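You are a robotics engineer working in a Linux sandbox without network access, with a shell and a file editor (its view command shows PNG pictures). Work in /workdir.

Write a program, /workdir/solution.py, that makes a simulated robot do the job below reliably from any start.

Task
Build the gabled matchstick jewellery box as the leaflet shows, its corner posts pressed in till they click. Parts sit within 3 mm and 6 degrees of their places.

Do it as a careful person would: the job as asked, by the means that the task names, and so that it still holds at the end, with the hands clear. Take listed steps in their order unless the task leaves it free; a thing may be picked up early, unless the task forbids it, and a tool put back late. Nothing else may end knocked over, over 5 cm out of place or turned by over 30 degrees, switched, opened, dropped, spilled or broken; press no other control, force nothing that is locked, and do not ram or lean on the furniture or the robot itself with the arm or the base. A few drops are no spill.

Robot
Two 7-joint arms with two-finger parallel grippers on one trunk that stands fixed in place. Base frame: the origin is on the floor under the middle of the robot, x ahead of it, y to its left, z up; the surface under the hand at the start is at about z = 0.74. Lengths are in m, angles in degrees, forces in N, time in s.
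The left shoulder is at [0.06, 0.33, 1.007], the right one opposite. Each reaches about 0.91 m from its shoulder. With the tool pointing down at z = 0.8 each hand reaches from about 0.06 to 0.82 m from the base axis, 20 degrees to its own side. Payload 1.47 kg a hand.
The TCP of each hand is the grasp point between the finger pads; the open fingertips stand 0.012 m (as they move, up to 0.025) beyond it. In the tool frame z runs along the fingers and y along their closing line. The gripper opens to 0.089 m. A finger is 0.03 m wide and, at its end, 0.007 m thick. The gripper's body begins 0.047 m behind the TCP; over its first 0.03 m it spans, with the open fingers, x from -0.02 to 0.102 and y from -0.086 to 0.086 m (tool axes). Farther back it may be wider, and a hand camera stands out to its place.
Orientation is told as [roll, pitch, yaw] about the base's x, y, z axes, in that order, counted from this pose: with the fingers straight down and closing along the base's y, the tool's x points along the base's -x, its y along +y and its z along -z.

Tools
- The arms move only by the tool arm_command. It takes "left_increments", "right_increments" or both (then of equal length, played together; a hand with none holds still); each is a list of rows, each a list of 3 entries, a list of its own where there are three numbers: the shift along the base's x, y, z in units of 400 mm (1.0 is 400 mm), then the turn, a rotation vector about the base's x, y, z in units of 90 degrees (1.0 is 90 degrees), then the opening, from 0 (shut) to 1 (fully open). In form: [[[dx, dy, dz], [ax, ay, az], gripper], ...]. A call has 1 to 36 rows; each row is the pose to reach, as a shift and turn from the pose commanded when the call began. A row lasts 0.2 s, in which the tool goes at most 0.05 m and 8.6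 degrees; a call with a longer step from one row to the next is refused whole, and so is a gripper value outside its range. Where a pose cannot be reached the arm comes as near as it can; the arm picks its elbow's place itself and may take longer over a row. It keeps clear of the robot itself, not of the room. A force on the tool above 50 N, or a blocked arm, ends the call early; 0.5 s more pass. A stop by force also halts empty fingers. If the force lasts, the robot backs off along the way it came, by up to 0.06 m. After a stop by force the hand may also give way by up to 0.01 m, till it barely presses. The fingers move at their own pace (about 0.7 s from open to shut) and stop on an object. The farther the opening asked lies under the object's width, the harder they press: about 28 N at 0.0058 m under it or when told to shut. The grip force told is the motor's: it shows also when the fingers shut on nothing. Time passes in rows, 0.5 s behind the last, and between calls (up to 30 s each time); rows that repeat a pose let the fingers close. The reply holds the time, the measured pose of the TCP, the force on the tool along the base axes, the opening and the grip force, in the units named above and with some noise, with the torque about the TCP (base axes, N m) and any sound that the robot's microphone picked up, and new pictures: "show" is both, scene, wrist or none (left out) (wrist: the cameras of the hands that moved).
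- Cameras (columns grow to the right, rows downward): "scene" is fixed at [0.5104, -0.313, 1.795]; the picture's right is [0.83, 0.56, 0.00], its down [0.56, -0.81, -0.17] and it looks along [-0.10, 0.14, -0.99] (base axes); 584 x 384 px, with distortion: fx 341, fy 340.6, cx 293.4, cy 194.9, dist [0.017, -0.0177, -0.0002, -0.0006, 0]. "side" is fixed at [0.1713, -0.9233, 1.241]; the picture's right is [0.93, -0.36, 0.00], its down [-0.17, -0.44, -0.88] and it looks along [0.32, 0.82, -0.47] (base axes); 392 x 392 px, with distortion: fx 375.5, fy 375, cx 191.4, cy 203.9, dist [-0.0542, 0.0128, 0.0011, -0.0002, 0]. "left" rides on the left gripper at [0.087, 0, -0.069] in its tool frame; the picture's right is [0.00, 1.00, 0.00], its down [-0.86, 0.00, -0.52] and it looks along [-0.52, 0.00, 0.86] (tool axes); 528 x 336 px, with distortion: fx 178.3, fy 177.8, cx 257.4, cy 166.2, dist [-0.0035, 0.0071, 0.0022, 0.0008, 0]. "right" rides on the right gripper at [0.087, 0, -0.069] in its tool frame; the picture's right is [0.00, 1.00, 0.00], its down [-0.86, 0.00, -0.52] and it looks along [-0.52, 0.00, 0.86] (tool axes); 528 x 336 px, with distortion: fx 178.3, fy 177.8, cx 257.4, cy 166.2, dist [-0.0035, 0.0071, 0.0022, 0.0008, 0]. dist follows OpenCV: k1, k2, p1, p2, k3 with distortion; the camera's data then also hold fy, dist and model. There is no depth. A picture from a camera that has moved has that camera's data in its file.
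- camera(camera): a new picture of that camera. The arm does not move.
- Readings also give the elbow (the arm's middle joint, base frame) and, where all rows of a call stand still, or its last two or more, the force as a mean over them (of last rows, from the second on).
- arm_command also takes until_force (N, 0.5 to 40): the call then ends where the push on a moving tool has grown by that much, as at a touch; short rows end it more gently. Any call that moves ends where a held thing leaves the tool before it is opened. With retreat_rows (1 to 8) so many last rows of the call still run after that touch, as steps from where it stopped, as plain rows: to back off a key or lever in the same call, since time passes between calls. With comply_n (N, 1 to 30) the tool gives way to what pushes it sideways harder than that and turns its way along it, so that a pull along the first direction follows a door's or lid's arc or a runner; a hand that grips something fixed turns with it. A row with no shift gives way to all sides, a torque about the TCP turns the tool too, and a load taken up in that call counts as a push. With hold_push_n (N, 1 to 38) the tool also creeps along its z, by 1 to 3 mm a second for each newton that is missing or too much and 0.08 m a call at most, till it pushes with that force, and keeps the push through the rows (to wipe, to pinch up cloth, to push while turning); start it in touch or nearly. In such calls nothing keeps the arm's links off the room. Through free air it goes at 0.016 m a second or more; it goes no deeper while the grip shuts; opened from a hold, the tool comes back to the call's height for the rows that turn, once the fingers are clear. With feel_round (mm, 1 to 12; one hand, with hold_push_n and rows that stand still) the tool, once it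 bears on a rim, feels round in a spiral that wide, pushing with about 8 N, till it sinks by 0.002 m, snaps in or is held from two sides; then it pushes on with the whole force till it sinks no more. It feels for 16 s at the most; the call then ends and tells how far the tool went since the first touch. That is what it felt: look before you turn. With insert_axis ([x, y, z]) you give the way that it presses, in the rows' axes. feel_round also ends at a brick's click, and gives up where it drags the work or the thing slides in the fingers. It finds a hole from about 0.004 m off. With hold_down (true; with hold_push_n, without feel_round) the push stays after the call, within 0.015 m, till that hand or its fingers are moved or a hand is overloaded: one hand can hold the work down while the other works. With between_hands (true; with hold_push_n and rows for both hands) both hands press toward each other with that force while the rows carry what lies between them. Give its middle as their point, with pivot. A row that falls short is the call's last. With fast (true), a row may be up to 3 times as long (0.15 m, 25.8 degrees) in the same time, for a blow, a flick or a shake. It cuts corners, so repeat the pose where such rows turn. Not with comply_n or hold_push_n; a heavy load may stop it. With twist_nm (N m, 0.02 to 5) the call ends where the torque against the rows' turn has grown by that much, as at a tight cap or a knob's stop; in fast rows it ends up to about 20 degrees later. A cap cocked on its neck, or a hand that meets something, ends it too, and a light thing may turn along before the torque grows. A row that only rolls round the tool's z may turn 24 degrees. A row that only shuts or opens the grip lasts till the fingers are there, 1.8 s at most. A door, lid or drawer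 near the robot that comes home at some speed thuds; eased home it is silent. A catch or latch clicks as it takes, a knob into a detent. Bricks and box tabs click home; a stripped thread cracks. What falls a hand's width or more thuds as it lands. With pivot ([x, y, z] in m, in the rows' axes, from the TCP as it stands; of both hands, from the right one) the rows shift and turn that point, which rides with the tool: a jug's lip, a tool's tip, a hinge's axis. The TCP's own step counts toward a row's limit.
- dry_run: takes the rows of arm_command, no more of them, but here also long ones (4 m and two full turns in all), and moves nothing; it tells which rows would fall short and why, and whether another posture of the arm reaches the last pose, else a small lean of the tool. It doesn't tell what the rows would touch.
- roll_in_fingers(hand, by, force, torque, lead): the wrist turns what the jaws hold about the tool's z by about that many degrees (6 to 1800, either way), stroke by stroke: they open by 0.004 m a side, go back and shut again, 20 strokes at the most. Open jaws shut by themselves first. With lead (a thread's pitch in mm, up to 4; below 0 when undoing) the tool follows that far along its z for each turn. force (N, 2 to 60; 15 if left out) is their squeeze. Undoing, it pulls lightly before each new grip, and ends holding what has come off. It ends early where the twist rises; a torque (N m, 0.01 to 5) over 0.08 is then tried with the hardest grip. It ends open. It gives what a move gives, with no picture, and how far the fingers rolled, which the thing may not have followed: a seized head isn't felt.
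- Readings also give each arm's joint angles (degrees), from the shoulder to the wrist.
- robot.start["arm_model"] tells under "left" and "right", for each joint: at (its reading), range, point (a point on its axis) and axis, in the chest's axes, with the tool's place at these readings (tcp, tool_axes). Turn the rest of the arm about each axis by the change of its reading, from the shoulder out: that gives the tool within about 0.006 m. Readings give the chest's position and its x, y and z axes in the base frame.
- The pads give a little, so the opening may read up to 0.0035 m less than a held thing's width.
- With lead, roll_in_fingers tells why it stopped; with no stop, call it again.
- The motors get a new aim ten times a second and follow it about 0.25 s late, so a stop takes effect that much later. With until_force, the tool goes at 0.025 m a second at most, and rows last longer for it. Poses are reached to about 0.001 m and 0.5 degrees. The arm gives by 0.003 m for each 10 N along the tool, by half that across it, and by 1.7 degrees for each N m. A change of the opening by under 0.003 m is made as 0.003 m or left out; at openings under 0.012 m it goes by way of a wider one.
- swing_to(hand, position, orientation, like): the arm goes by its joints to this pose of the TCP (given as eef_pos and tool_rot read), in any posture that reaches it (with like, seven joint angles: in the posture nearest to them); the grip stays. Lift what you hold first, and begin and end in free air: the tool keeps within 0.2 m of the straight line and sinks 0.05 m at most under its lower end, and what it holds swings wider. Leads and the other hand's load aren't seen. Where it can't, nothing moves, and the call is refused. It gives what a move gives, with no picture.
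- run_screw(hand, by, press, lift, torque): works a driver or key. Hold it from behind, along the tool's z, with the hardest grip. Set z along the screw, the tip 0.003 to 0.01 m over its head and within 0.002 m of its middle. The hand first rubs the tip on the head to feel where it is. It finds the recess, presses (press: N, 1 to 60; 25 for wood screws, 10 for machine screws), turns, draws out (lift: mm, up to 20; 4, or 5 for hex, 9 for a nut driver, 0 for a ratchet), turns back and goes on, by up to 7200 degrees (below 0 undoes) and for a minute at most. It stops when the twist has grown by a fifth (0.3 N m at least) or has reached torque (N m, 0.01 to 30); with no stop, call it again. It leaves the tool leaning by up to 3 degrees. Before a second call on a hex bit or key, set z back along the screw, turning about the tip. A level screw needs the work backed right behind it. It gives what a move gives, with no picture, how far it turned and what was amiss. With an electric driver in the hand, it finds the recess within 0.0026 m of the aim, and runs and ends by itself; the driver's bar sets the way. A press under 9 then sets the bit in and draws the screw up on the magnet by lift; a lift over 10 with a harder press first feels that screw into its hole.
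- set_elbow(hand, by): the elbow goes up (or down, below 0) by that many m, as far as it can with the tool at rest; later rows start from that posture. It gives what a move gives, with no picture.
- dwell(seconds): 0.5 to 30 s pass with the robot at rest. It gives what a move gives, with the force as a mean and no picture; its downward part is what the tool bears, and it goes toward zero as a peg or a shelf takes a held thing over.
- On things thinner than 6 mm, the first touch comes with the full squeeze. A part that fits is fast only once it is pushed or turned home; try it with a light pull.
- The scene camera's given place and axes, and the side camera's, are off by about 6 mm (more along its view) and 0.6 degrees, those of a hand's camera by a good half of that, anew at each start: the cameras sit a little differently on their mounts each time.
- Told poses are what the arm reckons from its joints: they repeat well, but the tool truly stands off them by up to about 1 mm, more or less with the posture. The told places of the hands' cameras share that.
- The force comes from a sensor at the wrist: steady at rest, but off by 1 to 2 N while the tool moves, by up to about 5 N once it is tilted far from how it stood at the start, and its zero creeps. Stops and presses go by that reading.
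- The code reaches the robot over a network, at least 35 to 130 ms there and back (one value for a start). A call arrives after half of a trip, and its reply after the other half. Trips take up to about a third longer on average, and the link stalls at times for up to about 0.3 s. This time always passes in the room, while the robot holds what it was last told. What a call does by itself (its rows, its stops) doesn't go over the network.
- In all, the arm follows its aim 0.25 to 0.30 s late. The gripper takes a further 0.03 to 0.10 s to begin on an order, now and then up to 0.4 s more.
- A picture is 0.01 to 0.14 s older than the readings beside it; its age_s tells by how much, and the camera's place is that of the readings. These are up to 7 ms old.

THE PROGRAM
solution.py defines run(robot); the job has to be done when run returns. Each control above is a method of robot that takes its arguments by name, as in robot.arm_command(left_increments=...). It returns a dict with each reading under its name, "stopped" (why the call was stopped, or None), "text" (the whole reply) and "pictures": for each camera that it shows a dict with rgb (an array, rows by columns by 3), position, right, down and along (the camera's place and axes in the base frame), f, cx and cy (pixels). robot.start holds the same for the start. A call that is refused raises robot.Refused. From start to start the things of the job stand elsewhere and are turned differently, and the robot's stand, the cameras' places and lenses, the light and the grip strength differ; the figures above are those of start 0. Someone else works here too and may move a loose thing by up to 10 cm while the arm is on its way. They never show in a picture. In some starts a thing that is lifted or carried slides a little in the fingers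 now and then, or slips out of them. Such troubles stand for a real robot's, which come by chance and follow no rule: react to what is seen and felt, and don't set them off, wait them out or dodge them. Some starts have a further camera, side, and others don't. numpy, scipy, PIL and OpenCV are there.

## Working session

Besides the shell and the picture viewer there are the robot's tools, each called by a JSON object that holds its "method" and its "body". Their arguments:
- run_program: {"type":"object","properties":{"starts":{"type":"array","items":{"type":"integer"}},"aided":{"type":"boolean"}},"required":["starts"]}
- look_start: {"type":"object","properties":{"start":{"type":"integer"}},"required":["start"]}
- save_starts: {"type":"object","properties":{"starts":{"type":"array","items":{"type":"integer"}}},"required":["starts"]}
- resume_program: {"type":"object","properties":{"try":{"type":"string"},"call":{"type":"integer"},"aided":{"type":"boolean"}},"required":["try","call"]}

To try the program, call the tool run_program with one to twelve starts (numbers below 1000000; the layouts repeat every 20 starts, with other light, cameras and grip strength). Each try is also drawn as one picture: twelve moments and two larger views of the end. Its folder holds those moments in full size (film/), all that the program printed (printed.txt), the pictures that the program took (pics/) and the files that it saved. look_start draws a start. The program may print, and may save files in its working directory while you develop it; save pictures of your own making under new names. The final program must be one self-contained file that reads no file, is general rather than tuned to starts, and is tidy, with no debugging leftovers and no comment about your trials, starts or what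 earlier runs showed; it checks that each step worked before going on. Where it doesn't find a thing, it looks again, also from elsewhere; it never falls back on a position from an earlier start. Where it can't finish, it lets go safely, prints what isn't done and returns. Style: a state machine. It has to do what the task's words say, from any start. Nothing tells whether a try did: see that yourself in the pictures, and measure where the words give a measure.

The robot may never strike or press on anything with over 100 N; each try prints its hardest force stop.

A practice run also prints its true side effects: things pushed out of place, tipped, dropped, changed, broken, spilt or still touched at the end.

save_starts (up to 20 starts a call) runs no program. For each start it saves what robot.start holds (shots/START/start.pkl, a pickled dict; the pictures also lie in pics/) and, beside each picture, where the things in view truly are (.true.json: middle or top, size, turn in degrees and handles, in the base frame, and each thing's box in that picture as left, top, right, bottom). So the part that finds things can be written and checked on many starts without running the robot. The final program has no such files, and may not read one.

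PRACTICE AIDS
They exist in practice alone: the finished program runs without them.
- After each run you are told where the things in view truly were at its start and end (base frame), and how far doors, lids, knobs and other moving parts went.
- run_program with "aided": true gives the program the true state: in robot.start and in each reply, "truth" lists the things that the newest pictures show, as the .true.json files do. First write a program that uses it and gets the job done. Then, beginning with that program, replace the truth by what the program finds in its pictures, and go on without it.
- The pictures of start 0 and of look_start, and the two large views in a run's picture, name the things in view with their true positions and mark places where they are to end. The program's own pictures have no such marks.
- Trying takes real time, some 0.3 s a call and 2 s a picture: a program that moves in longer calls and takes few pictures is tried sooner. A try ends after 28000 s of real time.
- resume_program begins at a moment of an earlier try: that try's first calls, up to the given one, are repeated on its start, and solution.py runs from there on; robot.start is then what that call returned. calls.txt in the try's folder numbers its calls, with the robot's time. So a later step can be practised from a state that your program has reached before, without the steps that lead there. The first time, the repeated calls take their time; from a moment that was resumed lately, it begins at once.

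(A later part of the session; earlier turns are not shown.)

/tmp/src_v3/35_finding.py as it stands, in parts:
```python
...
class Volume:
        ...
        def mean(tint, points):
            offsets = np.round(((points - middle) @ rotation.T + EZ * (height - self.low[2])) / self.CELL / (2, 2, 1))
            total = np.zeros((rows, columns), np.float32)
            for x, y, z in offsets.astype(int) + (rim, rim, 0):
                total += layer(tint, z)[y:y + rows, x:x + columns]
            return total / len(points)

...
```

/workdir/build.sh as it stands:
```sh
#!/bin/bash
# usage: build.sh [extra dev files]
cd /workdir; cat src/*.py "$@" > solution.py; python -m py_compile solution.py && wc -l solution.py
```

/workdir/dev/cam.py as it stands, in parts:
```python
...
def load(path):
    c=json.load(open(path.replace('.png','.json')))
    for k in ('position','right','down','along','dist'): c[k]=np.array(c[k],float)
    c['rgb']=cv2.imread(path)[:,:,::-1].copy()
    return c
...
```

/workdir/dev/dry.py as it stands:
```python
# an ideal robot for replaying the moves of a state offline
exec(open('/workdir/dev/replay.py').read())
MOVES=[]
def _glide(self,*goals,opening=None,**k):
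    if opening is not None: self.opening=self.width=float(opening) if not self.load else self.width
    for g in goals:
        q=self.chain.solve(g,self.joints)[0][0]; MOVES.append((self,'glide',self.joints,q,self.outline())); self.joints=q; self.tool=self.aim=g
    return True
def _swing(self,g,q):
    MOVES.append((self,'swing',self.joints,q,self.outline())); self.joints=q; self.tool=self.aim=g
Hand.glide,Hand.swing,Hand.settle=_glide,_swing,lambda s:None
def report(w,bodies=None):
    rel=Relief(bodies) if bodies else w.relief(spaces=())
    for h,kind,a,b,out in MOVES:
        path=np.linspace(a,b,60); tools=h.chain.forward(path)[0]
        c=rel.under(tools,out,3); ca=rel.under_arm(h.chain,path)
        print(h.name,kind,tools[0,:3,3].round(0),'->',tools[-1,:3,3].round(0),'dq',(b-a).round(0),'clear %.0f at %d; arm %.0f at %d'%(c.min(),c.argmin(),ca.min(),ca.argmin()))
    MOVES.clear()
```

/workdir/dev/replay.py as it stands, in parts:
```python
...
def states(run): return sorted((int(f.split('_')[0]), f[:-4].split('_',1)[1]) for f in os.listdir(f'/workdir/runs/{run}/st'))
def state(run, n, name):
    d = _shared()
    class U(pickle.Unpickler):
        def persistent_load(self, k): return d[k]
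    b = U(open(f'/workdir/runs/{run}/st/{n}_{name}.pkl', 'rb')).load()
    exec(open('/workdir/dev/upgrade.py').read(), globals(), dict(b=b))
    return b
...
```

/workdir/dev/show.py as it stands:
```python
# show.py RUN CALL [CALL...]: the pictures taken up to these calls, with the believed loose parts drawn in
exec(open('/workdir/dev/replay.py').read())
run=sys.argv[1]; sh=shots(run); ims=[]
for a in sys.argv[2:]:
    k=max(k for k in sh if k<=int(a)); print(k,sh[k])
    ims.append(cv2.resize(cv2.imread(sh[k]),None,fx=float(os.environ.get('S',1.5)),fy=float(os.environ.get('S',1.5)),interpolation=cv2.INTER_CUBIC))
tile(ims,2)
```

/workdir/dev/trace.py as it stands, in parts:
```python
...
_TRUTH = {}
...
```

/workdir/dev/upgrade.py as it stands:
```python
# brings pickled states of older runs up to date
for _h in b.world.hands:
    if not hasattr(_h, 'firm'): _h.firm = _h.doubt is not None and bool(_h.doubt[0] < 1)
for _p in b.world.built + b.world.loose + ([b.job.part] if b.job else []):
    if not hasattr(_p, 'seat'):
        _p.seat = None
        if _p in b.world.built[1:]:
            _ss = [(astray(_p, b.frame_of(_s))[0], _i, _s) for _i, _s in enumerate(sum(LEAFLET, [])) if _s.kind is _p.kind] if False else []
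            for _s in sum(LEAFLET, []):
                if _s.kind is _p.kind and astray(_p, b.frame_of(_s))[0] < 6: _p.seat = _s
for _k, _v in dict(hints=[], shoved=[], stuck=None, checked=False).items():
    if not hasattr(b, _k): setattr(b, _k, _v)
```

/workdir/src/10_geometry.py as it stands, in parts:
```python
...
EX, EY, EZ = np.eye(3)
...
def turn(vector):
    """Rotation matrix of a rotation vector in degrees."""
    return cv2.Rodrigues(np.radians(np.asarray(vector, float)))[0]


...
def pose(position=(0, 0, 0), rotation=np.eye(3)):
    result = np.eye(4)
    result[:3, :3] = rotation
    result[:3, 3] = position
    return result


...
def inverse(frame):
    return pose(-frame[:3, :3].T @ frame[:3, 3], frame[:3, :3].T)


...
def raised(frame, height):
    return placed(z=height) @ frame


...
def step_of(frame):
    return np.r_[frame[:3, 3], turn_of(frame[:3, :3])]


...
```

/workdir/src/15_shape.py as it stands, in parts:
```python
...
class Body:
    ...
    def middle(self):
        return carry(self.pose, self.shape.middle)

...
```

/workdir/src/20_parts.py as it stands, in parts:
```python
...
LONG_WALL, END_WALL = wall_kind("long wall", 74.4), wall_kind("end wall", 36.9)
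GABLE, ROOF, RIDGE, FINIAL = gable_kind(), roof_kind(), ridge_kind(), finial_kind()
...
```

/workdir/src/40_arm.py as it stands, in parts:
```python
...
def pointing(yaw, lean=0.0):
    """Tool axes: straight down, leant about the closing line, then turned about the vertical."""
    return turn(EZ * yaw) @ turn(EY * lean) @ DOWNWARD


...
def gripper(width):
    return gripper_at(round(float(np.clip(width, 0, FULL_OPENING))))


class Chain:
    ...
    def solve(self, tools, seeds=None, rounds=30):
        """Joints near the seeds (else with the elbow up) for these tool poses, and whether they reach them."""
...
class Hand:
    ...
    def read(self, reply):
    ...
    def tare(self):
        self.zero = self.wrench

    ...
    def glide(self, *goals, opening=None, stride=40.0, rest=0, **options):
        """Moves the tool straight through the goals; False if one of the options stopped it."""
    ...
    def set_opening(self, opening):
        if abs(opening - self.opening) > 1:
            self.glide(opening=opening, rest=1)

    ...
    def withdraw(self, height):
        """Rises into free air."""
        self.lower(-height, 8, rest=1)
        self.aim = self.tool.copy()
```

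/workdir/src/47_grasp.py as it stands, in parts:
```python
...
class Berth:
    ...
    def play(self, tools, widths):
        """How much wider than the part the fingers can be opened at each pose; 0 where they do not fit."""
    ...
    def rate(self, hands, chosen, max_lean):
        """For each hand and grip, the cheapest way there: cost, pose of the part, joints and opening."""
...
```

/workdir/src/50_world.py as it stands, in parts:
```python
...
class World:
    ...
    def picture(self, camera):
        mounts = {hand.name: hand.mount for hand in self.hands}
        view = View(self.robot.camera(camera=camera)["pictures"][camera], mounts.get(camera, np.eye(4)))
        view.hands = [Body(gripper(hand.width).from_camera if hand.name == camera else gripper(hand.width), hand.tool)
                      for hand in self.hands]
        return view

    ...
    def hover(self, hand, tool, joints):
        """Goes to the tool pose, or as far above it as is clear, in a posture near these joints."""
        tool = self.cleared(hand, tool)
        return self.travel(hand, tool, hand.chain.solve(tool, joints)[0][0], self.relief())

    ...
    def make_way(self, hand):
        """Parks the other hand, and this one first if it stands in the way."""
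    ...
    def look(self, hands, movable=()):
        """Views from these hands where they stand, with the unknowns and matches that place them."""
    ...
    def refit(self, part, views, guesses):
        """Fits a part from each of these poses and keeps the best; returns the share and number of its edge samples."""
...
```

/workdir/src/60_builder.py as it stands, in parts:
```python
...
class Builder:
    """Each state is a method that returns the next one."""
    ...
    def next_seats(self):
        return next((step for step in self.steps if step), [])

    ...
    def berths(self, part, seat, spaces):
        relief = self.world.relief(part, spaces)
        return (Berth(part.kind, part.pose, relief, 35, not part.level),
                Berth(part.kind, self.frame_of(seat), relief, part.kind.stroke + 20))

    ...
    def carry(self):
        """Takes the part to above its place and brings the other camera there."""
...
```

```bash
cd /workdir && for s in 36 38 22; do echo "=== $s"; grep -n "INJECT\|HITCH" runs/024_start$s/log.txt | cut -c1-160 | tail -8; done; n=$(grep -n "INJECT drop of roof" runs/024_start36/log.txt | tail -1 | cut -d: -f1); tail -n +$n runs/024_start36/log.txt | grep -v "choose\|inspect" | cut -c1-170 | head -50
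```

```text
=== 36
170:    INJECT drop of long wall at [557.  79. 882.] moving [  4. -14.   9.]
172:    HITCH the long wall has left the fingers
353:    INJECT drop of roof panel at [ 581. -220.  928.] moving [-1. 24. -2.]
354:    HITCH the roof panel has left the fingers
=== 38
164:    INJECT drop of long wall at [677. 245. 830.] moving [ 0. -0.  3.]
165:    HITCH the long wall has left the fingers
174:    INJECT drop of long wall at [694. 125. 876.] moving [ -1. -23.   8.]
176:    HITCH the long wall has left the fingers
232:    HITCH the fingers did not close on the long wall
=== 22
237:    HITCH the left hand found no way aside
240:    HITCH the left hand found no way aside
243:    HITCH the left hand found no way aside
246:    HITCH the left hand found no way aside
249:    HITCH the left hand found no way aside
252:    HITCH the left hand found no way aside
255:    HITCH the left hand found no way aside
260:    HITCH the left hand found no way aside
    INJECT drop of roof panel at [ 581. -220.  928.] moving [-1. 24. -2.]
    HITCH the roof panel has left the fingers
#880 2427s recover 
#896 2464s approach roof panel right cost 5.1 lean 0/35 w 24 open 40/40 at [ 437. -351.  762.] to [ 550. -125.  869.]
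    pick roof panel share 0.92 col 0.94 off [-0.39  0.13  0.  ] [ 0.   -0.01 -0.08] shift [ 0.47  0.56 -0.1 ] true-seen [ 0.1  0.4 -0.2] tilt 0 064_pick.jpg
#901 2484s grasp 
    width 24.1 23.8
#904 2493s carry 
#917 2520s align watchers 2
    measure share 0.80 n 419 slide [ 0.6  1.  -0.1 -0.1  0.5 -0.1] off [ 0.6  -0.49 34.89] [ 0.2   0.22 -0.18] true-seen [-1.2  0.4 -0.7] tilt 35 065_measure.jpg
    carrier (np.float64(0.8171557562076749), 724)
    measure share 0.81 n 403 slide [ 0.6  1.   0.1 -0.1  0.3 -0.1] off [-0.37  0.12 11.04] [ 0.07 -0.25 -0.11] true-seen [-1.3  0.7  0.2] tilt 35 066_measure.jpg
    carrier (np.float64(0.9214601769911505), 833)
#931 2546s insert 
    insert h 7.14 F [-0.5 -0.1 -0.2] M [ 0.01 -0.03  0.  ] lat [-0.03  0.33]
    insert h 4.86 F [-0.6 -0.1 -0.2] M [ 0.01 -0.05  0.  ] lat [-0.37  0.14]
    insert h 2.46 F [-0.4  0.2 -0.4] M [-0.03 -0.02  0.02] lat [-0.27  0.14]
    insert h 0.19 F [0.4 0.  1.7] M [-0.06  0.08  0.01] lat [-0.41  0.27]
#935 2554s release 
#937 2559s verify 
    verify roof panel share 0.77 col 0.00 off [ 0.75 -0.01  0.06] [0.09 0.38 0.05] shift [ 1.35 -1.45  0.18] true-seen [-1.4 -0.2 -0.8] tilt 35 067_verify.jpg
#940 2568s shove 
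    shove right roof panel [ 626.12 -211.23  757.92] [  -0. -150.    0.] [-0.34  0.   -0.94]
      #951 arm_command stopped in row 6 (right hand): the force on the tool changed by as muc []
#968 2637s shove 
#983 2699s shove 
    shove right roof panel [ 626.22 -210.89  757.76] [  -0. -150.    0.] [-0.34  0.   -0.94]
      #990 arm_command stopped in row 8 (right hand): the force on the tool changed by as muc []
#1007 2770s shove 
    shove right roof panel [ 626.43 -210.9   756.78] [ 0. 15.  0.] [ 0.  0. -1.]
#1031 2857s shove 
#1043 2899s shove 
    shove right roof panel [ 627.71 -193.59  765.45] [  -0. -165.    0.] [-0.34  0.   -0.94]
      #1050 arm_command stopped in row 5 (right hand): the force on the tool changed by as muc []
#1070 2969s shove 
#1085 3016s shove 
    shove right roof panel [ 627.97 -193.62  764.87] [  -0. -165.    0.] [-0.34  0.   -0.94]
      #1092 arm_command stopped in row 6 (right hand): the force on the tool changed by as muc []
#1112 3087s shove 
#1128 3138s shove 
    shove right roof panel [ 628.42 -193.72  762.9 ] [  -0. -165.    0.] [-0.34  0.   -0.94]
      #1135 arm_command stopped in row 7 (right hand): the force on the tool changed by as muc []
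#1154 3208s shove 
#1170 3257s shove 
    shove right roof panel [ 628.94 -193.6   760.39] [  -0. -165.    0.] [-0.34  0.   -0.94]
      #1177 arm_command stopped in row 8 (right hand): the force on the tool changed by as muc []
#1197 3327s shove 
#1213 3374s shove 
    shove right roof panel [ 629.14 -193.71  758.43] [  -0. -165.    0.] [-0.34  0.   -0.94]
      #1220 arm_command stopped in row 9 (right hand): the force on the tool changed by as muc []
```

```bash
cd /workdir && python dev/show.py 024_start36 890 893 965 1040 1067 1238
```

```text
889 /workdir/runs/024_start36/pics/948_right.png
893 /workdir/runs/024_start36/pics/952_right.png
965 /workdir/runs/024_start36/pics/1025_left.png
1039 /workdir/runs/024_start36/pics/1101_right.png
1064 /workdir/runs/024_start36/pics/1127_left.png
1234 /workdir/runs/024_start36/pics/1300_left.png
```

View /workdir/v/a.png

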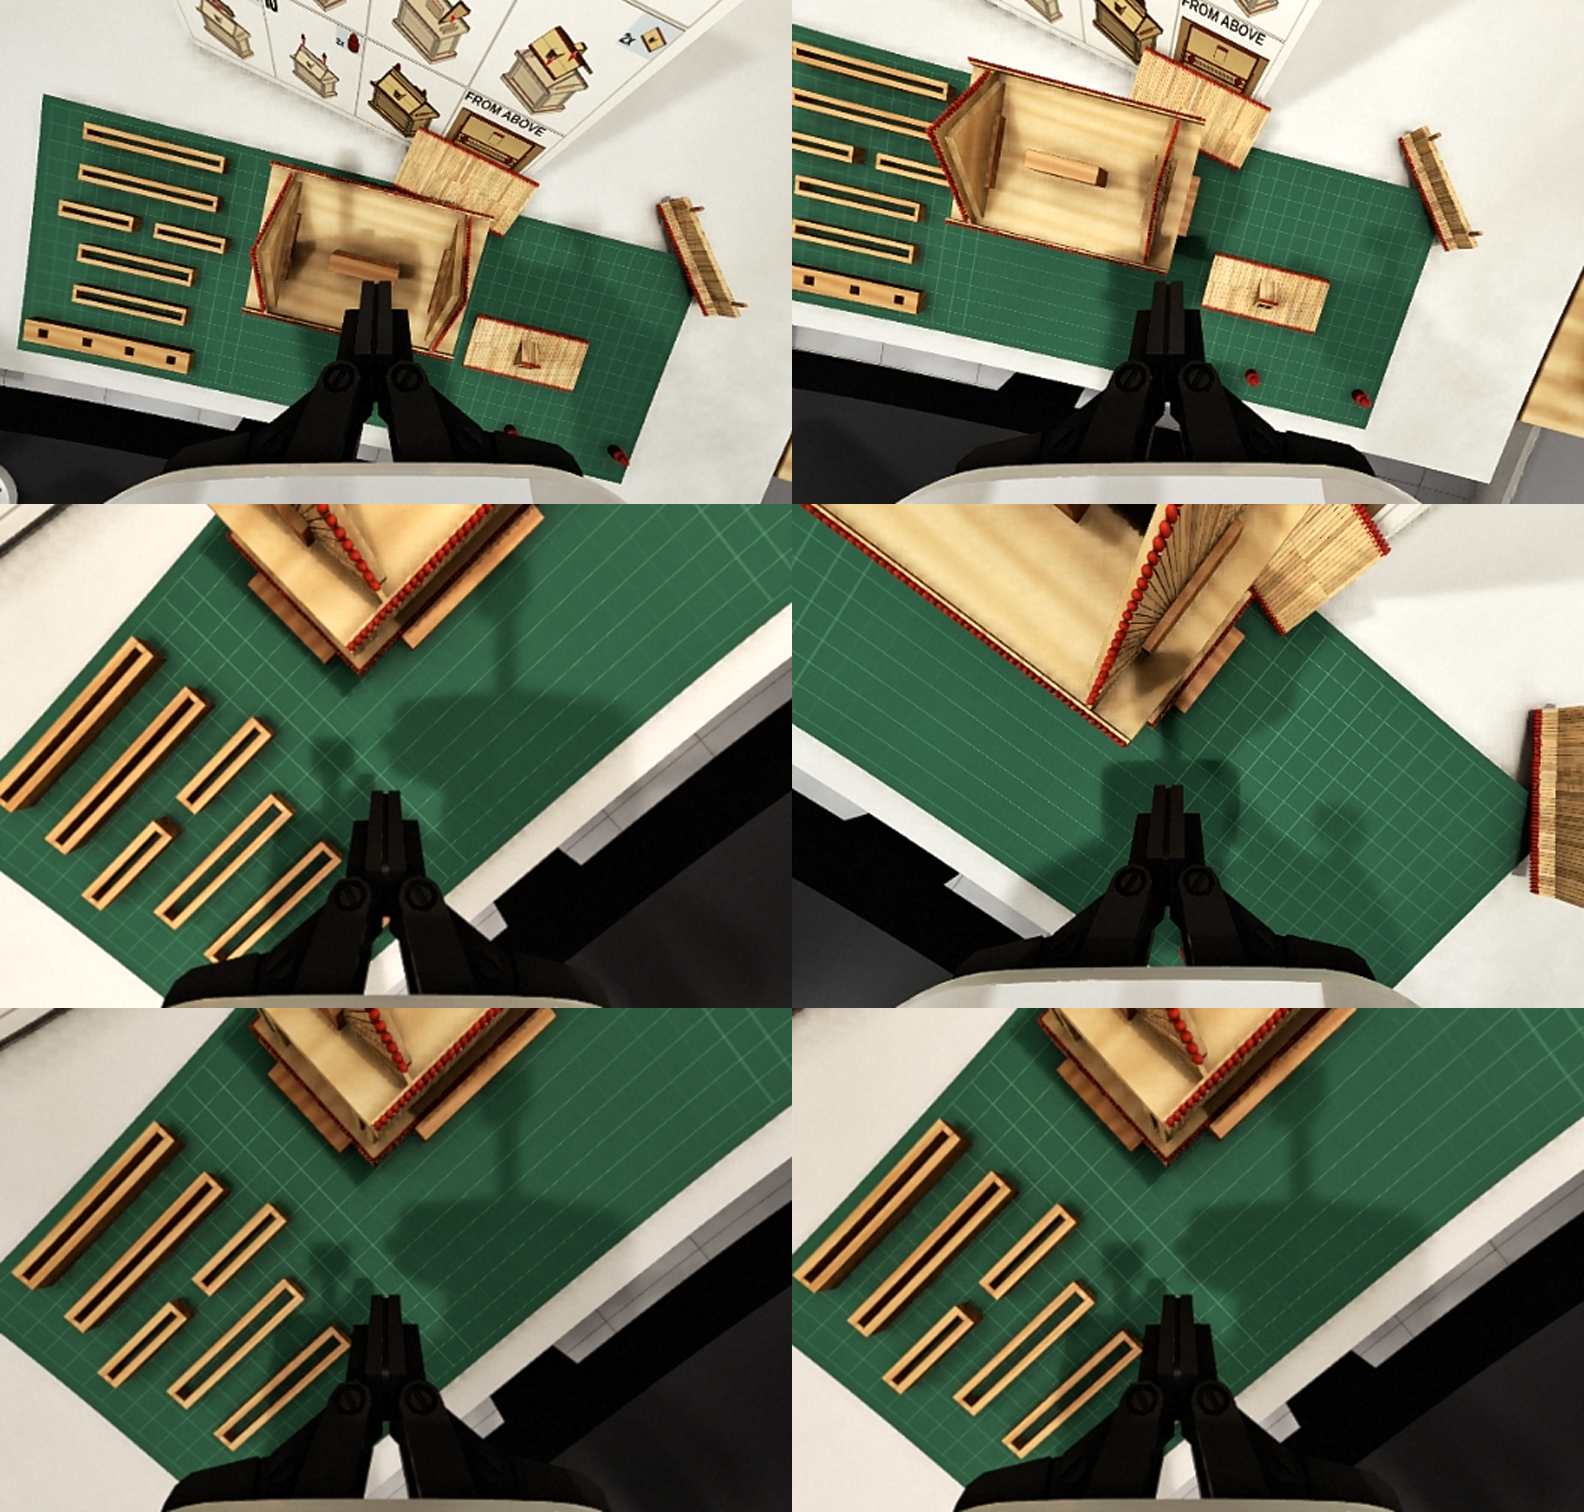

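```bash
cd /workdir && sed -n '160,300p' runs/024_start38/log.txt | grep -v "choose\|measure\|insert\|carrier" | cut -c1-200 | head -80; python dev/show.py 024_start38 470 500 560 700 
```

```text
    pick long wall share 0.89 col 0.97 off [ 0.35 -0.07  0.  ] [ 0.   -0.   -0.01] shift [-0.01  0.6  -0.29] true-seen [-0.1 -0.6 -0.2] tilt 0 029_pick.jpg
#420 1189s grasp 
    width 5.2 5.0
#423 1199s carry 
    INJECT drop of long wall at [677. 245. 830.] moving [ 0. -0.  3.]
    HITCH the long wall has left the fingers
#426 1207s recover 
#430 1214s inspect 
#446 1245s approach long wall left cost 0.3 lean 10/10 w 5 open 21/21 at [677. 245. 788.] to [662. -24. 767.]
    pick long wall share 0.91 col 0.96 off [0. 0. 0.] [ 0.   -0.    0.02] shift [-0.04  0.72 -0.08] true-seen [-0.4 -0.1 -0.2] tilt 0 030_pick.jpg
#451 1263s grasp 
    width 5.2 5.0
#454 1272s carry 
    INJECT drop of long wall at [694. 125. 876.] moving [ -1. -23.   8.]
      #457 arm_command  ['heard: thud']
    HITCH the long wall has left the fingers
#458 1280s recover 
#462 1285s inspect 
#477 1341s approach long wall left cost 0.8 lean 10/10 w 5 open 21/21 at [630. 246. 788.] to [662. -24. 767.]
    pick long wall share 0.88 col 0.97 off [0.03 0.55 0.  ] [-0.   -0.   -0.14] shift [1.39 0.79 0.35] true-seen [-0.  -1.7 -0.3] tilt 0 031_pick.jpg
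#481 1366s grasp 
    width 5.2 5.0
#484 1377s carry 
#499 1410s align watchers 2
#521 1471s release 
#525 1486s verify 
    verify long wall share 0.92 col 0.00 off [ 0.24  0.1  -0.76] [-0.16 -0.41 -0.07] shift [ 0.08  0.47 -0.23] true-seen [-0.9 -0.   0.2] tilt 0 034_verify.jpg
#528 1508s shove 
    shove left long wall [739.24 124.52 748.12] [ 0. 75.  0.] [-0.   -0.34 -0.94]
#544 1559s inspect 
#558 1605s shove 
    shove left long wall [745.26 196.21 742.4 ] [ 0. 15.  0.] [-0.   -0.34 -0.94]
#567 1641s inspect 
#580 1694s shove 
    shove left long wall [745.68 210.84 742.67] [ -0. -15.   0.] [ 0.  0. -1.]
#591 1731s inspect 
#606 1782s shove 
#606 1782s inspect 
#619 1837s shove 
    shove left long wall [745.83 197.03 742.43] [ 0. 15.  0.] [-0.   -0.34 -0.94]
#628 1869s inspect 
#641 1924s shove 
    shove left long wall [746.15 212.   742.29] [ -0. -15.   0.] [ 0.  0. -1.]
#652 1958s inspect 
#666 2007s shove 
    shove left long wall [746.28 186.23 742.43] [ -0. -15.   0.] [ 0.  0. -1.]
#677 2042s inspect 
#692 2095s approach long wall left cost 10.8 lean 0/61 w 75 open 91/93 at [745. 183. 753.] to [577. -25. 767.] RELAY
    pick long wall share 0.37 col 0.43 off [-2.36  0.53 -0.09] [3.5  2.6  1.01] shift [1.52 1.01 0.01] true-seen [  3.4  -0.2 -10.4] tilt 90 035_pick.jpg
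#700 2126s grasp 
    width 0.0 74.6
    HITCH the fingers did not close on the long wall
#703 2136s recover 
#706 2139s inspect 
#720 2185s shove 
    shove left long wall [750.29 171.24 742.46] [ 0. 30.  0.] [-0.   -0.34 -0.94]
#732 2223s inspect 
#745 2262s shove 
#745 2263s inspect 
#755 2300s shove 
    shove left long wall [750.24 191.17 742.42] [ 0. 15.  0.] [ 0.34 -0.   -0.94]
#763 2321s inspect 
#774 2359s shove 
    shove left long wall [750.42 206.97 750.23] [ -0. -15.   0.] [ 0.  0. -1.]
#783 2393s inspect 
#798 2437s shove 
    shove left long wall [747.52 187.33 765.51] [-58.23 217.33   0.  ] [ 0.33  0.09 -0.94]
#810 2485s inspect 
#821 2505s survey 
#871 2599s survey 
#920 2706s inspect 
#932 2748s shove 
    shove left long wall [747.56 187.4  742.45] [ -0. -15.   0.] [ 0.  0. -1.]
#941 2775s inspect 
#941 2775s give_up 
#941 2775s finish 
END #944 2782s left ['long wall', 'end wall', 'end wall', 'lid', 'gable', 'gable', 'roof panel', 'roof panel', 'ridge', 'finial', 'finial']
466 /workdir/runs/024_start38/pics/510_left.png
481 /workdir/runs/024_start38/pics/526_left.png
558 /workdir/runs/024_start38/pics/606_left.png
700 /workdir/runs/024_start38/pics/754_left.png
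```

```bash
cd /workdir && grep -n "HITCH\|INJECT" runs/024_start22/log.txt | head -6;  n=$(grep -n "INJECT drop of long" runs/024_start22/log.txt | tail -1 | cut -d: -f1); tail -n +$((n-3)) runs/024_start22/log.txt | cut -c1-250 | head -30
```

```text
126:    HITCH there is no way over for the dish
210:    HITCH the long wall has left the fingers
213:    HITCH the left hand did not get where it was sent
216:    HITCH the left hand found no way aside
219:    HITCH the left hand found no way aside
222:    HITCH the left hand found no way asidetail: invalid number of lines: ‘+-3’
```

View /workdir/v/a.png

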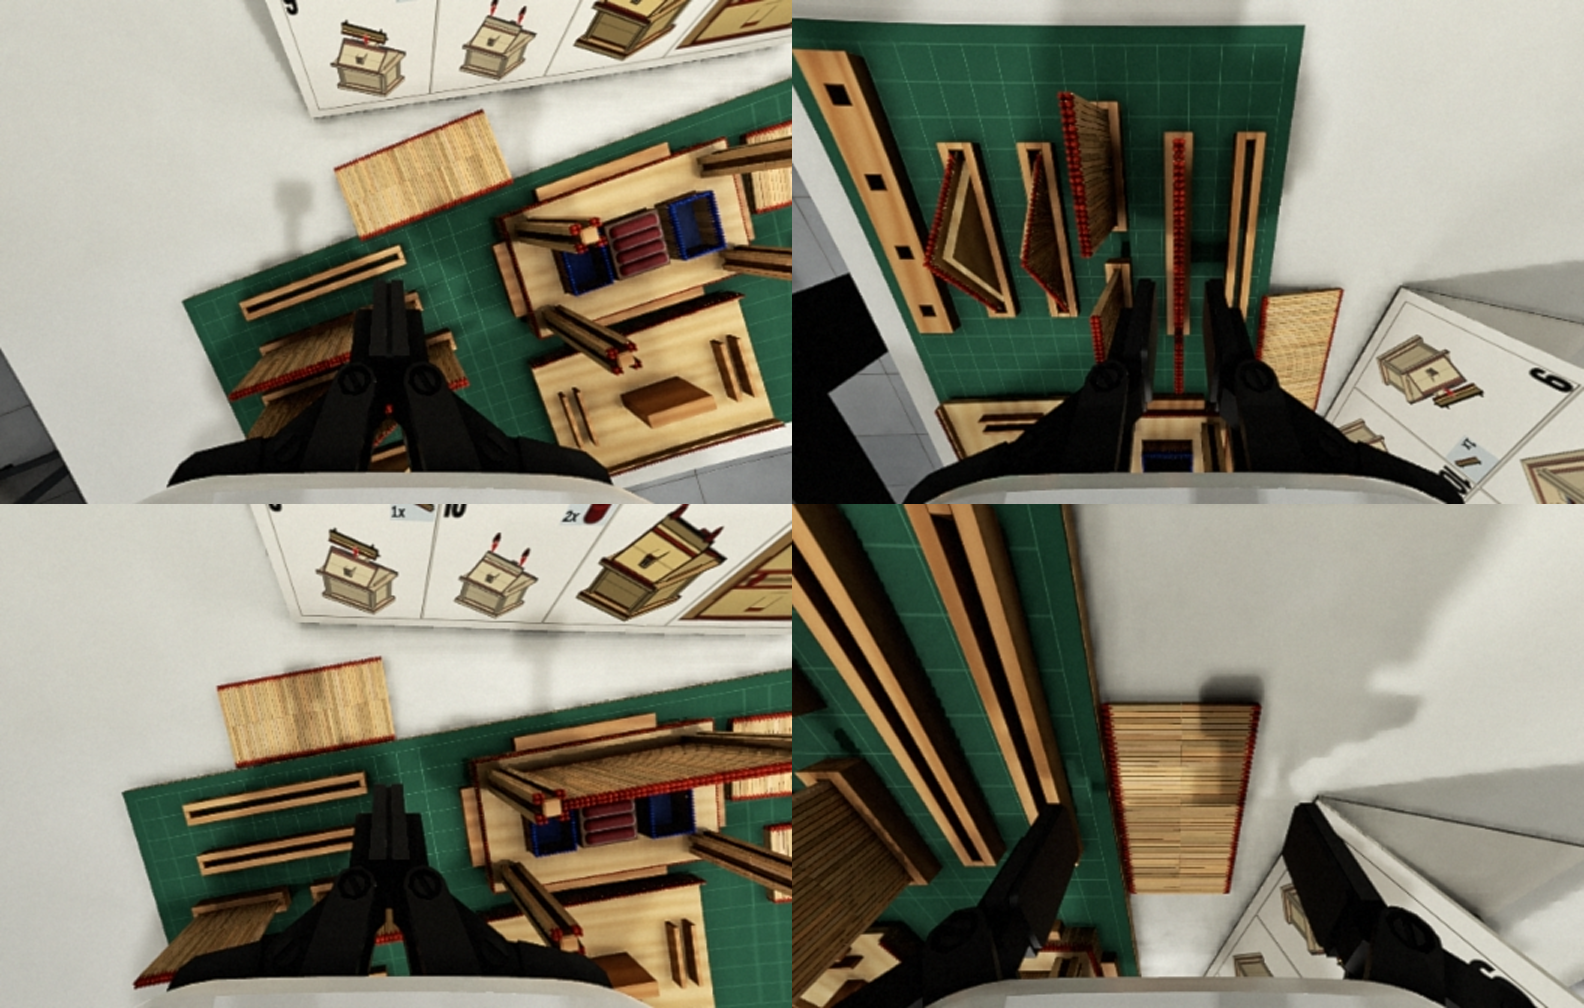

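```bash
cd /workdir && sed -n '120,130p;196,222p' runs/024_start22/log.txt | cut -c1-330
```

```text
#295 879s approach dish right cost 6.9 lean 20/20 w 50 open 66/66 at [ 511. -258.  763.] to [718.  22. 757.]
    pick dish share 0.71 col 0.70 off [0.19 0.06 0.  ] [-0.    0.   -0.54] shift [-1.6   1.12 -1.11] true-seen [ 1.1 -0.3  0.2] tilt 0 021_pick.jpg
#307 898s grasp 
    width 49.9 50.0
#310 906s carry 
      REFUSED swing_to it found no way there; nothing moved
    HITCH there is no way over for the dish
#312 913s recover 
#315 917s carry 
#331 947s align watchers 2
    measure share 0.49 n 163 slide [-0.6  0.9  1.  -0.2 -0.7  0.3] off [ 1.37 -0.68 98.01] [ 1.    0.33 -0.34] true-seen [ 0.4 -1.5  0.1] tilt 2 022_measure.jpg
#480 1297s insert 
    insert h 73.93 F [ 0.  -0.1 -0.3] M [-0.03  0.    0.  ] lat [0.36 0.02]
    insert h 72.13 F [ 0.6 -0.1  0.8] M [-0.02 -0.08  0.01] lat [1.05 0.32]
    insert h 68.33 F [0. 0. 0.] M [-0.02 -0.03  0.03] lat [1.   0.12]
    insert h 4.47 F [-0.8  0.4  0.4] M [-0.07 -0.11  0.03] lat [ 1.09 -0.24]
#484 1318s release 
#486 1322s verify 
    verify long wall share 0.93 col 0.00 off [ 1.    0.3  -0.68] [-0.4  -1.89 -0.22] shift [-1.38 -0.91 -0.29] true-seen [-0.3 -0.1  0.2] tilt 0 036_verify.jpg
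#489 1327s choose 
#489 1330s approach long wall left cost 2.4 lean 20/20 w 5 open 21/21 at [776. 246. 788.] to [675. -25. 767.]
    pick long wall share 0.69 col 0.95 off [ 0.51 -0.36 -0.  ] [-0.  0. -0.] shift [-0.47 -0.21  0.51] true-seen [ 0.4 -0.5 -0.2] tilt 0 037_pick.jpg
#497 1346s grasp 
    width 5.3 5.0
#500 1356s carry 
    HITCH the long wall has left the fingers
#501 1359s recover 
      #505 arm_command  ['left hand out of reach, approached as far as the arm can: row 5 (row 5: the arm is stretched; short by 0.007 m and 0.0 degrees)']
    HITCH the left hand did not get where it was sent
#505 1366s recover 
#508 1371s inspect 
    HITCH the left hand found no way aside
#512 1393s recover 
#514 1394s survey 
    HITCH the left hand found no way aside
#518 1412s recover 
#520 1414s survey 
    HITCH the left hand found no way aside
```

```bash
cd /workdir && cp -r src /tmp/src_v4 && cat > dev/exp_drag.py <<'EOF'

def _truth(name, near):
    ts = [t for t in _TRUTH['last'] if t['name'] == name]
    t = min(ts, key=lambda t: np.linalg.norm(np.array(t['centre']) * 1000 - near))
    return np.array(t['centre']) * 1000, {k: t[k] for k in t if k in ('turn', 'yaw', 'tilt')}
def _exp(self):
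    w = self.world
    part = min([p for p in w.loose if p.kind is ROOF], key=lambda p: p.middle[0])
    hand = w.hands[1]
    w.make_way(hand)
    sign = 1
    for force, lean, spin in ((3, 0, 0), (6, 0, 0), (4, 0, 20), (4, 30, -20), (8, 30, 0)):
        hand.set_opening(60)
        axes = pointing(180 + np.degrees(np.arctan2(*part.pose[1::-1, 0]) ) % 180 - (180 if np.degrees(np.arctan2(*part.pose[1::-1, 0])) % 180 > 90 else 0), lean)
        tips = gripper(60).tips @ axes.T
        low = tips[tips[:, 2] < tips[:, 2].min() + 1].mean(0)
        tool = pose(carry(part.pose, (0, 0, 4.9)) - low, axes)
        w.hover(hand, raised(tool, 40), hand.chain.solve(tool)[0][0])
        w.look([hand]); w.picture('scene')
        before = _truth('roof panel', part.middle)
        tool = inverse(hand.shift) @ tool
        hand.tare()
        r = hand.glide(raised(tool, 6), raised(tool, -3), stride=3, until_force=2)
        print('touch', r, hand.tool[2, 3] - tool[2, 3], hand.force)
        hand.glide(rest=3, hold_push_n=force, insert_axis=[0, 0, -1]); hand.aim = hand.tool.copy()
        print('press', hand.tool[2, 3] - tool[2, 3], hand.force)
        m = pose(part.middle + (0, -30 * sign, 0), turn(EZ * spin)) @ pose(-part.middle); sign = -sign
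        t0 = hand.tool.copy()
        r = hand.glide(m @ hand.aim, stride=4, rest=1, hold_push_n=force, insert_axis=[0, 0, -1]); hand.aim = hand.tool.copy()
        print('drag', r, hand.reply['stopped'], step_of(hand.tool @ inverse(m @ t0))[3:], hand.tool[:3, 3] - (m @ t0)[:3, 3], hand.force)
        hand.withdraw(40)
        part.pose = m @ part.pose
        views = w.look([hand])[0]; w.picture('scene')
        after = _truth('roof panel', part.middle)
        print(force, lean, spin, 'moved', after[0] - before[0], before[1], after[1])
        w.refit(part, views, [part.pose, inverse(m) @ part.pose])
    return None
Builder.choose = _exp
EOF
./build.sh dev/trace.py dev/exp_drag.py; python -c "
import json;print(json.load(open('/workdir/shots/0/pics/000_scene.true.json')) if False else '')"; ls shots/0 shots/0/pics; head -c 700 shots/0/pics/*scene*.true.json
```

```text
2575 solution.py

shots/0:
pics
start.pkl

shots/0/pics:
000_left.json
000_left.png
000_left.true.json
000_right.json
000_right.png
000_right.true.json
000_scene.json
000_scene.png
000_scene.true.json
000_side.json
000_side.png
000_side.true.json
{"time_s": 0.0, "things": [{"name": "ring cushion", "centre": [0.393, -0.268, 0.763], "size": [0.044, 0.05, 0.024], "yaw": 94.0, "tilt": 0, "foot_top_z": [0.751, 0.774], "box": [258, 208, 280, 229]}, {"name": "earring dish", "centre": [0.375, -0.364, 0.763], "size": [0.034, 0.05, 0.024], "yaw": -22.0, "tilt": 0, "foot_top_z": [0.751, 0.775], "box": [235, 232, 256, 251]}, {"name": "earring dish", "centre": [0.34, -0.436, 0.763], "size": [0.034, 0.05, 0.024], "yaw": 144.0, "tilt": 0, "foot_top_z": [0.751, 0.775], "box": [210, 247, 232, 264]}, {"name": "long wall", "centre": [0.627, 0.145, 0.788], "size": [0.149, 0.005, 0.075], "yaw": -90.0, "tilt": 0, "foot_top_z":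 [0.751, 0.826], "box": [393,
```

{"method": "run_program", "body": {"starts": [7], "aided": true}}

```text
start 7: the program ran to its end; ended at 166 s after 114 calls; force stops 0; side effects: none; picture: runs/025_start7/film.png
truly, at the start (base frame, m): ring cushion middle [0.382, -0.183, 0.763], turned -90.0 degrees; earring dish middle [0.49, -0.381, 0.763], turned -84.0 degrees; earring dish middle [0.382, -0.327, 0.763], turned -90.0 degrees; long wall middle [0.627, 0.245, 0.788], turned -90.0 degrees; long wall middle [0.58, 0.245, 0.788], turned -90.0 degrees; end wall middle [0.533, 0.3, 0.788], turned -90.0 degrees; end wall middle [0.533, 0.19, 0.788], turned -90.0 degrees; lid board middle [0.412, -0.025, 0.769], turned -90.0 degrees; gable end middle [0.432, 0.25, 0.778], turned -90.0 degrees; gable end middle [0.484, 0.25, 0.778], turned 90.0 degrees; roof panel middle [0.53, -0.25, 0.762], turned -90.0 degrees; roof panel middle [0.64, -0.259, 0.762], turned 89.0 degrees; ridge middle [0.635, -0.405, 0.769], turned -141.0 degrees; finial middle [0.425, -0.404, 0.762], turned 127.0 degrees; finial middle [0.513, -0.463, 0.747], turned 175.0 degrees; corner post middle [0.373, 0.345, 0.794], turned -90.0 degrees
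truly, at the end (base frame, m): ring cushion middle [0.382, -0.183, 0.763], turned -90.0 degrees; earring dish middle [0.49, -0.381, 0.763], turned -84.0 degrees; earring dish middle [0.382, -0.327, 0.763], turned -90.0 degrees; long wall middle [0.627, 0.245, 0.788], turned -90.0 degrees; long wall middle [0.58, 0.245, 0.788], turned -90.0 degrees; end wall middle [0.533, 0.3, 0.788], turned -90.0 degrees; end wall middle [0.533, 0.19, 0.788], turned -90.0 degrees; lid board middle [0.412, -0.025, 0.769], turned -90.0 degrees; gable end middle [0.432, 0.25, 0.778], turned -90.0 degrees; gable end middle [0.484, 0.25, 0.778], turned 90.0 degrees; roof panel middle [0.526, -0.275, 0.762], turned -86.0 degrees; roof panel middle [0.64, -0.259, 0.762], turned 89.0 degrees; ridge middle [0.635, -0.405, 0.769], turned -141.0 degrees; finial middle [0.425, -0.404, 0.763], turned 127.0 degrees; finial middle [0.513, -0.463, 0.747], turned 175.0 degrees; corner post middle [0.373, 0.345, 0.794], turned -90.0 degrees
touch False 0.8893507628104089 [-0.1  0.3  0.2]
press 0.6893507628104771 [-1.7  0.3  3.9]
drag True None [0. 0. 0.] [ 0.6 -0.6  0.1] [ 0.  -0.1  2.8]
3 0 0 moved [  1. -30.   0.] {'yaw': -90.0, 'tilt': 0} {'yaw': -90.0, 'tilt': 0}
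touch False 1.183019098073487 [-0.3  0.3  0.6]
press 1.0830190980735779 [-2.9  0.1  6.5]
drag True None [ 0.1 -0.4  0.3] [1.6 1.  0.1] [0.5 0.6 6.8]
6 0 0 moved [ 0. 31.  0.] {'yaw': -90.0, 'tilt': 0} {'yaw': -90.0, 'tilt': 0}
touch False 0.7534298820589811 [-0.6 -0.1  0.8]
press 0.6534298820589584 [-2.1 -0.3  4.5]
drag True None [-0.03  0.09  0.2 ] [1.13 0.43 0.3 ] [-0.2  0.8  3.4]
4 0 20 moved [  0. -26.   0.] {'yaw': -90.0, 'tilt': 0} {'yaw': -77.0, 'tilt': 0}
touch False 1.8338881648708139 [-0.4  0.1 -0.3]
press 1.5338881648708593 [-1.7  0.   3.4]
drag True None [-0.03 -0.2   0.2 ] [0.29 0.2  0.1 ] [-1.3  0.6  4.5]
4 30 -20 moved [-5. 29.  0.] {'yaw': -77.0, 'tilt': 0} {'yaw': -85.0, 'tilt': 0}
touch False 0.19781885796760434 [0.3 0.  0.1]
press -0.00218114203244113 [-2.2 -1.6  7.8]
drag True None [0.34 0.03 0.2 ] [1.1 0.6 0.1] [ 0.5 -0.3  8.6]
8 30 0 moved [  0. -29.   0.] {'yaw': -85.0, 'tilt': 0} {'yaw': -86.0, 'tilt': 0}
END #114 233s hitches 0 left 19
```

```bash
cd /workdir && python - <<'EOF'
s=open('dev/exp_drag.py').read()
s=s.replace("for force, lean, spin in ((3, 0, 0), (6, 0, 0), (4, 0, 20), (4, 30, -20), (8, 30, 0)):","for force, lean, spin, mode in ((5, 0, 20, 0), (5, 0, -20, 1), (5, 0, 20, 2), (9, 0, -20, 0), (5, 30, 20, 2), (5, 30, -20, 1)):")
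s=s.replace("""        print('press', hand.tool[2, 3] - tool[2, 3], hand.force)
""","""        mom = lambda: (hand.wrench - hand.zero)[3:] @ hand.tool[:3, :3]
        print('press', hand.tool[2, 3] - tool[2, 3], hand.force, mom())
        if mode == 1:
            t0 = hand.tool.copy()
            hand.glide(rest=9, hold_push_n=force, insert_axis=[0, 0, -1], comply_n=1); hand.aim = hand.tool.copy()
            print('comply', step_of(inverse(t0) @ hand.tool), hand.force, mom())
        if mode == 2:
            for _ in range(5):
                ax = np.cross(hand.tool[:3, 1], EZ)
                arm = (hand.wrench - hand.zero)[3:] @ ax / max(hand.force[2], 1) * 1000
                if abs(arm) < 15: break
                hand.glide(pose(hand.aim[:3, 3], turn(ax * 0.5 * np.sign(arm)) @ hand.aim[:3, :3]), rest=3, hold_push_n=force, insert_axis=[0, 0, -1]); hand.aim = hand.tool.copy()
                print('  level', arm, hand.force, mom())
""")
s=s.replace("hand.tool[:3, 3] - (m @ t0)[:3, 3], hand.force)","hand.tool[:3, 3] - (m @ t0)[:3, 3], hand.force, mom())")
open('dev/exp_drag.py','w').write(s)
EOF
./build.sh dev/trace.py dev/exp_drag.py
```

```text
2587 solution.py
```

{"method": "run_program", "body": {"starts": [7], "aided": true}}

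```text
start 7: the program ran to its end; ended at 186 s after 128 calls; force stops 0; side effects: none; picture: runs/026_start7/film.png
truly, at the start (base frame, m): ring cushion middle [0.382, -0.183, 0.763], turned -90.0 degrees; earring dish middle [0.49, -0.381, 0.763], turned -84.0 degrees; earring dish middle [0.382, -0.327, 0.763], turned -90.0 degrees; long wall middle [0.627, 0.245, 0.788], turned -90.0 degrees; long wall middle [0.58, 0.245, 0.788], turned -90.0 degrees; end wall middle [0.533, 0.3, 0.788], turned -90.0 degrees; end wall middle [0.533, 0.19, 0.788], turned -90.0 degrees; lid board middle [0.412, -0.025, 0.769], turned -90.0 degrees; gable end middle [0.432, 0.25, 0.778], turned -90.0 degrees; gable end middle [0.484, 0.25, 0.778], turned 90.0 degrees; roof panel middle [0.53, -0.25, 0.762], turned -90.0 degrees; roof panel middle [0.64, -0.259, 0.762], turned 89.0 degrees; ridge middle [0.635, -0.405, 0.769], turned -141.0 degrees; finial middle [0.425, -0.404, 0.762], turned 127.0 degrees; finial middle [0.513, -0.463, 0.747], turned 175.0 degrees; corner post middle [0.373, 0.345, 0.794], turned -90.0 degrees
truly, at the end (base frame, m): ring cushion middle [0.382, -0.183, 0.763], turned -90.0 degrees; earring dish middle [0.49, -0.381, 0.763], turned -84.0 degrees; earring dish middle [0.382, -0.327, 0.763], turned -90.0 degrees; long wall middle [0.627, 0.245, 0.788], turned -90.0 degrees; long wall middle [0.58, 0.245, 0.788], turned -90.0 degrees; end wall middle [0.533, 0.3, 0.788], turned -90.0 degrees; end wall middle [0.533, 0.19, 0.788], turned -90.0 degrees; lid board middle [0.412, -0.025, 0.769], turned -90.0 degrees; gable end middle [0.432, 0.25, 0.778], turned -90.0 degrees; gable end middle [0.484, 0.25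, 0.778], turned 90.0 degrees; roof panel middle [0.506, -0.266, 0.762], turned -85.0 degrees; roof panel middle [0.64, -0.259, 0.762], turned 89.0 degrees; ridge middle [0.636, -0.405, 0.769], turned -142.0 degrees; finial middle [0.425, -0.404, 0.763], turned 127.0 degrees; finial middle [0.513, -0.463, 0.747], turned 175.0 degrees; corner post middle [0.373, 0.345, 0.794], turned -90.0 degrees
touch False 0.5411594025046043 [0.  0.1 0.6]
press 0.34115940250467247 [-1.4 -0.1  4.5] [-0.07 -0.09 -0.  ]
drag True None [ 0.1  -0.28  0.1 ] [ 0.7   1.11 -0.1 ] [-0.1  1.5  5.1] [ 0.02 -0.11  0.08]
5 0 20 moved [  1. -25.   0.] {'yaw': -90.0, 'tilt': 0} {'yaw': -77.0, 'tilt': 0}
touch False 2.1912683929958803 [0.2 0.  0.3]
press 1.9912683929958348 [-2.4 -0.4  6.1] [-0.01 -0.11  0.01]
comply [-0.01 -0.41 -0.   -0.1  -0.1  -0.  ] [ 0.1 -0.2  4.7] [ 0.14 -0.03  0.01]
drag True None [-0.04 -0.3   0.2 ] [-0.4  -0.65  0.  ] [ 0.2 -1.2  5.5] [-0.03 -0.08 -0.05]
5 0 -20 moved [-1. 22.  0.] {'yaw': -77.0, 'tilt': 0} {'yaw': -85.0, 'tilt': 0}
touch False 2.067724879285038 [0.2 0.6 0.6]
press 1.7677248792850833 [-2.8 -0.1  6.7] [-0.08 -0.08 -0.  ]
drag True None [-0.01 -0.22 -0.1 ] [ 1.38 -0.25  0.1 ] [-0.4  0.6  5.9] [ 0.01 -0.07  0.07]
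5 0 20 moved [  2. -27.   0.] {'yaw': -85.0, 'tilt': 0} {'yaw': -71.0, 'tilt': 0}
touch False 2.7597422318938243 [-0.3  0.   0.7]
press 2.2597422318938243 [-0.4  0.2  6.9] [ 0.01 -0.05 -0.  ]
drag True None [ 0.1 -0.3  0.6] [ 0.71 -0.86  0.3 ] [ 0. -1.  9.] [-0.12 -0.1  -0.12]
9 0 -20 moved [-2. 26.  0.] {'yaw': -71.0, 'tilt': 0} {'yaw': -82.0, 'tilt': 0}
touch False 2.1661018766916413 [ 0.  -0.4 -0.2]
press 1.8661018766916868 [-1.4 -1.1  5.3] [-0.04  0.   -0.02]
drag True None [ 0.12 -0.05 -0.05] [0.47 0.72 0.2 ] [0.7 1.4 5.3] [-0.02  0.05  0.01]
5 30 20 moved [  0. -20.   0.] {'yaw': -82.0, 'tilt': 0} {'yaw': -76.0, 'tilt': 0}
touch False 13.195947164213749 [-0.3  0.3  0. ]
press 11.395947164213908 [ 1.1 -0.1  4.2] [-0.06 -0.03 -0.11]
comply [-0.57  0.1   0.94 -0.75  0.31 -0.77] [1.  1.2 4.3] [-0.09 -0.   -0.09]
drag True None [ 0.09 -0.01  0.05] [-0.31 -0.7  -8.  ] [ 0.4 -0.6  5.5] [-0.18  0.06 -0.13]
5 30 -20 moved [-24.   8.   0.] {'yaw': -76.0, 'tilt': 0} {'yaw': -85.0, 'tilt': 0}
END #128 296s hitches 0 left 19
```

```bash
cd /workdir && cat > /tmp/d30.py <<'EOF'
exec(open('/workdir/dev/dry.py').read())
b=state('024_start30',650,'choose'); w=b.world
part=[p for p in w.loose if p.kind is END_WALL][0]
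src,tgt=b.berths(part,b.next_seats()[0],())
li,g=np.nonzero(src.usable); print('  usable',len(g),'leans',np.unique(src.leans[li,g].round(-1),return_counts=True), np.unique(src.grips.widths[g],return_counts=True))
tools=src.frames[li]@src.grips.tools[g]; pl=src.play(tools,src.grips.widths[g]); print('  play',np.unique(src.leans[li,g][pl>0].round(-1),return_counts=True))
ways=src.rate(w.hands,np.unique(g),95); print('  ways',len(ways),sorted(round(v[0]+src.grips.costs[key[1]],1) for key,v in ways.items())[:5])
print(part.pose, part.level, part.flat)
print([ (n,s) for n,s in states('024_start36') if 950<n<1070])
EOF
python /tmp/d30.py; sed -n '/^#940 .*shove/,/^#983/p' runs/024_start36/log.txt | cut -c1-200; sed -n '952,968p' runs/024_start36/calls.txt
```

```text
  usable 80 leans (array([0.]), array([80])) (array([74.6]), array([80]))
  play (array([0.]), array([36]))
  ways 36 [np.float64(9.7), np.float64(9.7), np.float64(9.7), np.float64(9.7), np.float64(10.2)]
[[  0.48   0.04   0.87 628.45]
 [  0.88  -0.02  -0.48 191.78]
 [ -0.     1.    -0.04 755.5 ]
 [  0.     0.     0.     1.  ]] True False
[(952, 'inspect'), (968, 'choose'), (968, 'inspect'), (968, 'shove'), (983, 'choose'), (983, 'shove'), (991, 'inspect'), (1007, 'choose'), (1007, 'shove'), (1018, 'inspect'), (1031, 'choose'), (1031, 'inspect'), (1031, 'shove'), (1043, 'choose'), (1043, 'shove'), (1051, 'inspect')]
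#940 2568s shove 
    shove right roof panel [ 626.12 -211.23  757.92] [  -0. -150.    0.] [-0.34  0.   -0.94]
      #951 arm_command stopped in row 6 (right hand): the force on the tool changed by as muc []
#952 2595s inspect 
#968 2633s choose 
#968 2637s shove 
#968 2638s inspect 
#983 2691s choose 
952 1428.4 s arm_command
953 1432.0 s arm_command
954 1433.7 s swing_to
955 1435.5 s swing_to
956 1437.3 s swing_to
957 1438.9 s swing_to
958 1439.9 s dwell
959 1440.0 s camera
960 1441.1 s arm_command
961 1443.4 s swing_to
962 1445.0 s swing_to
963 1446.2 s arm_command
964 1447.2 s dwell
965 1447.2 s camera
966 1449.5 s swing_to
967 1450.5 s dwell
968 1450.6 s camera
```

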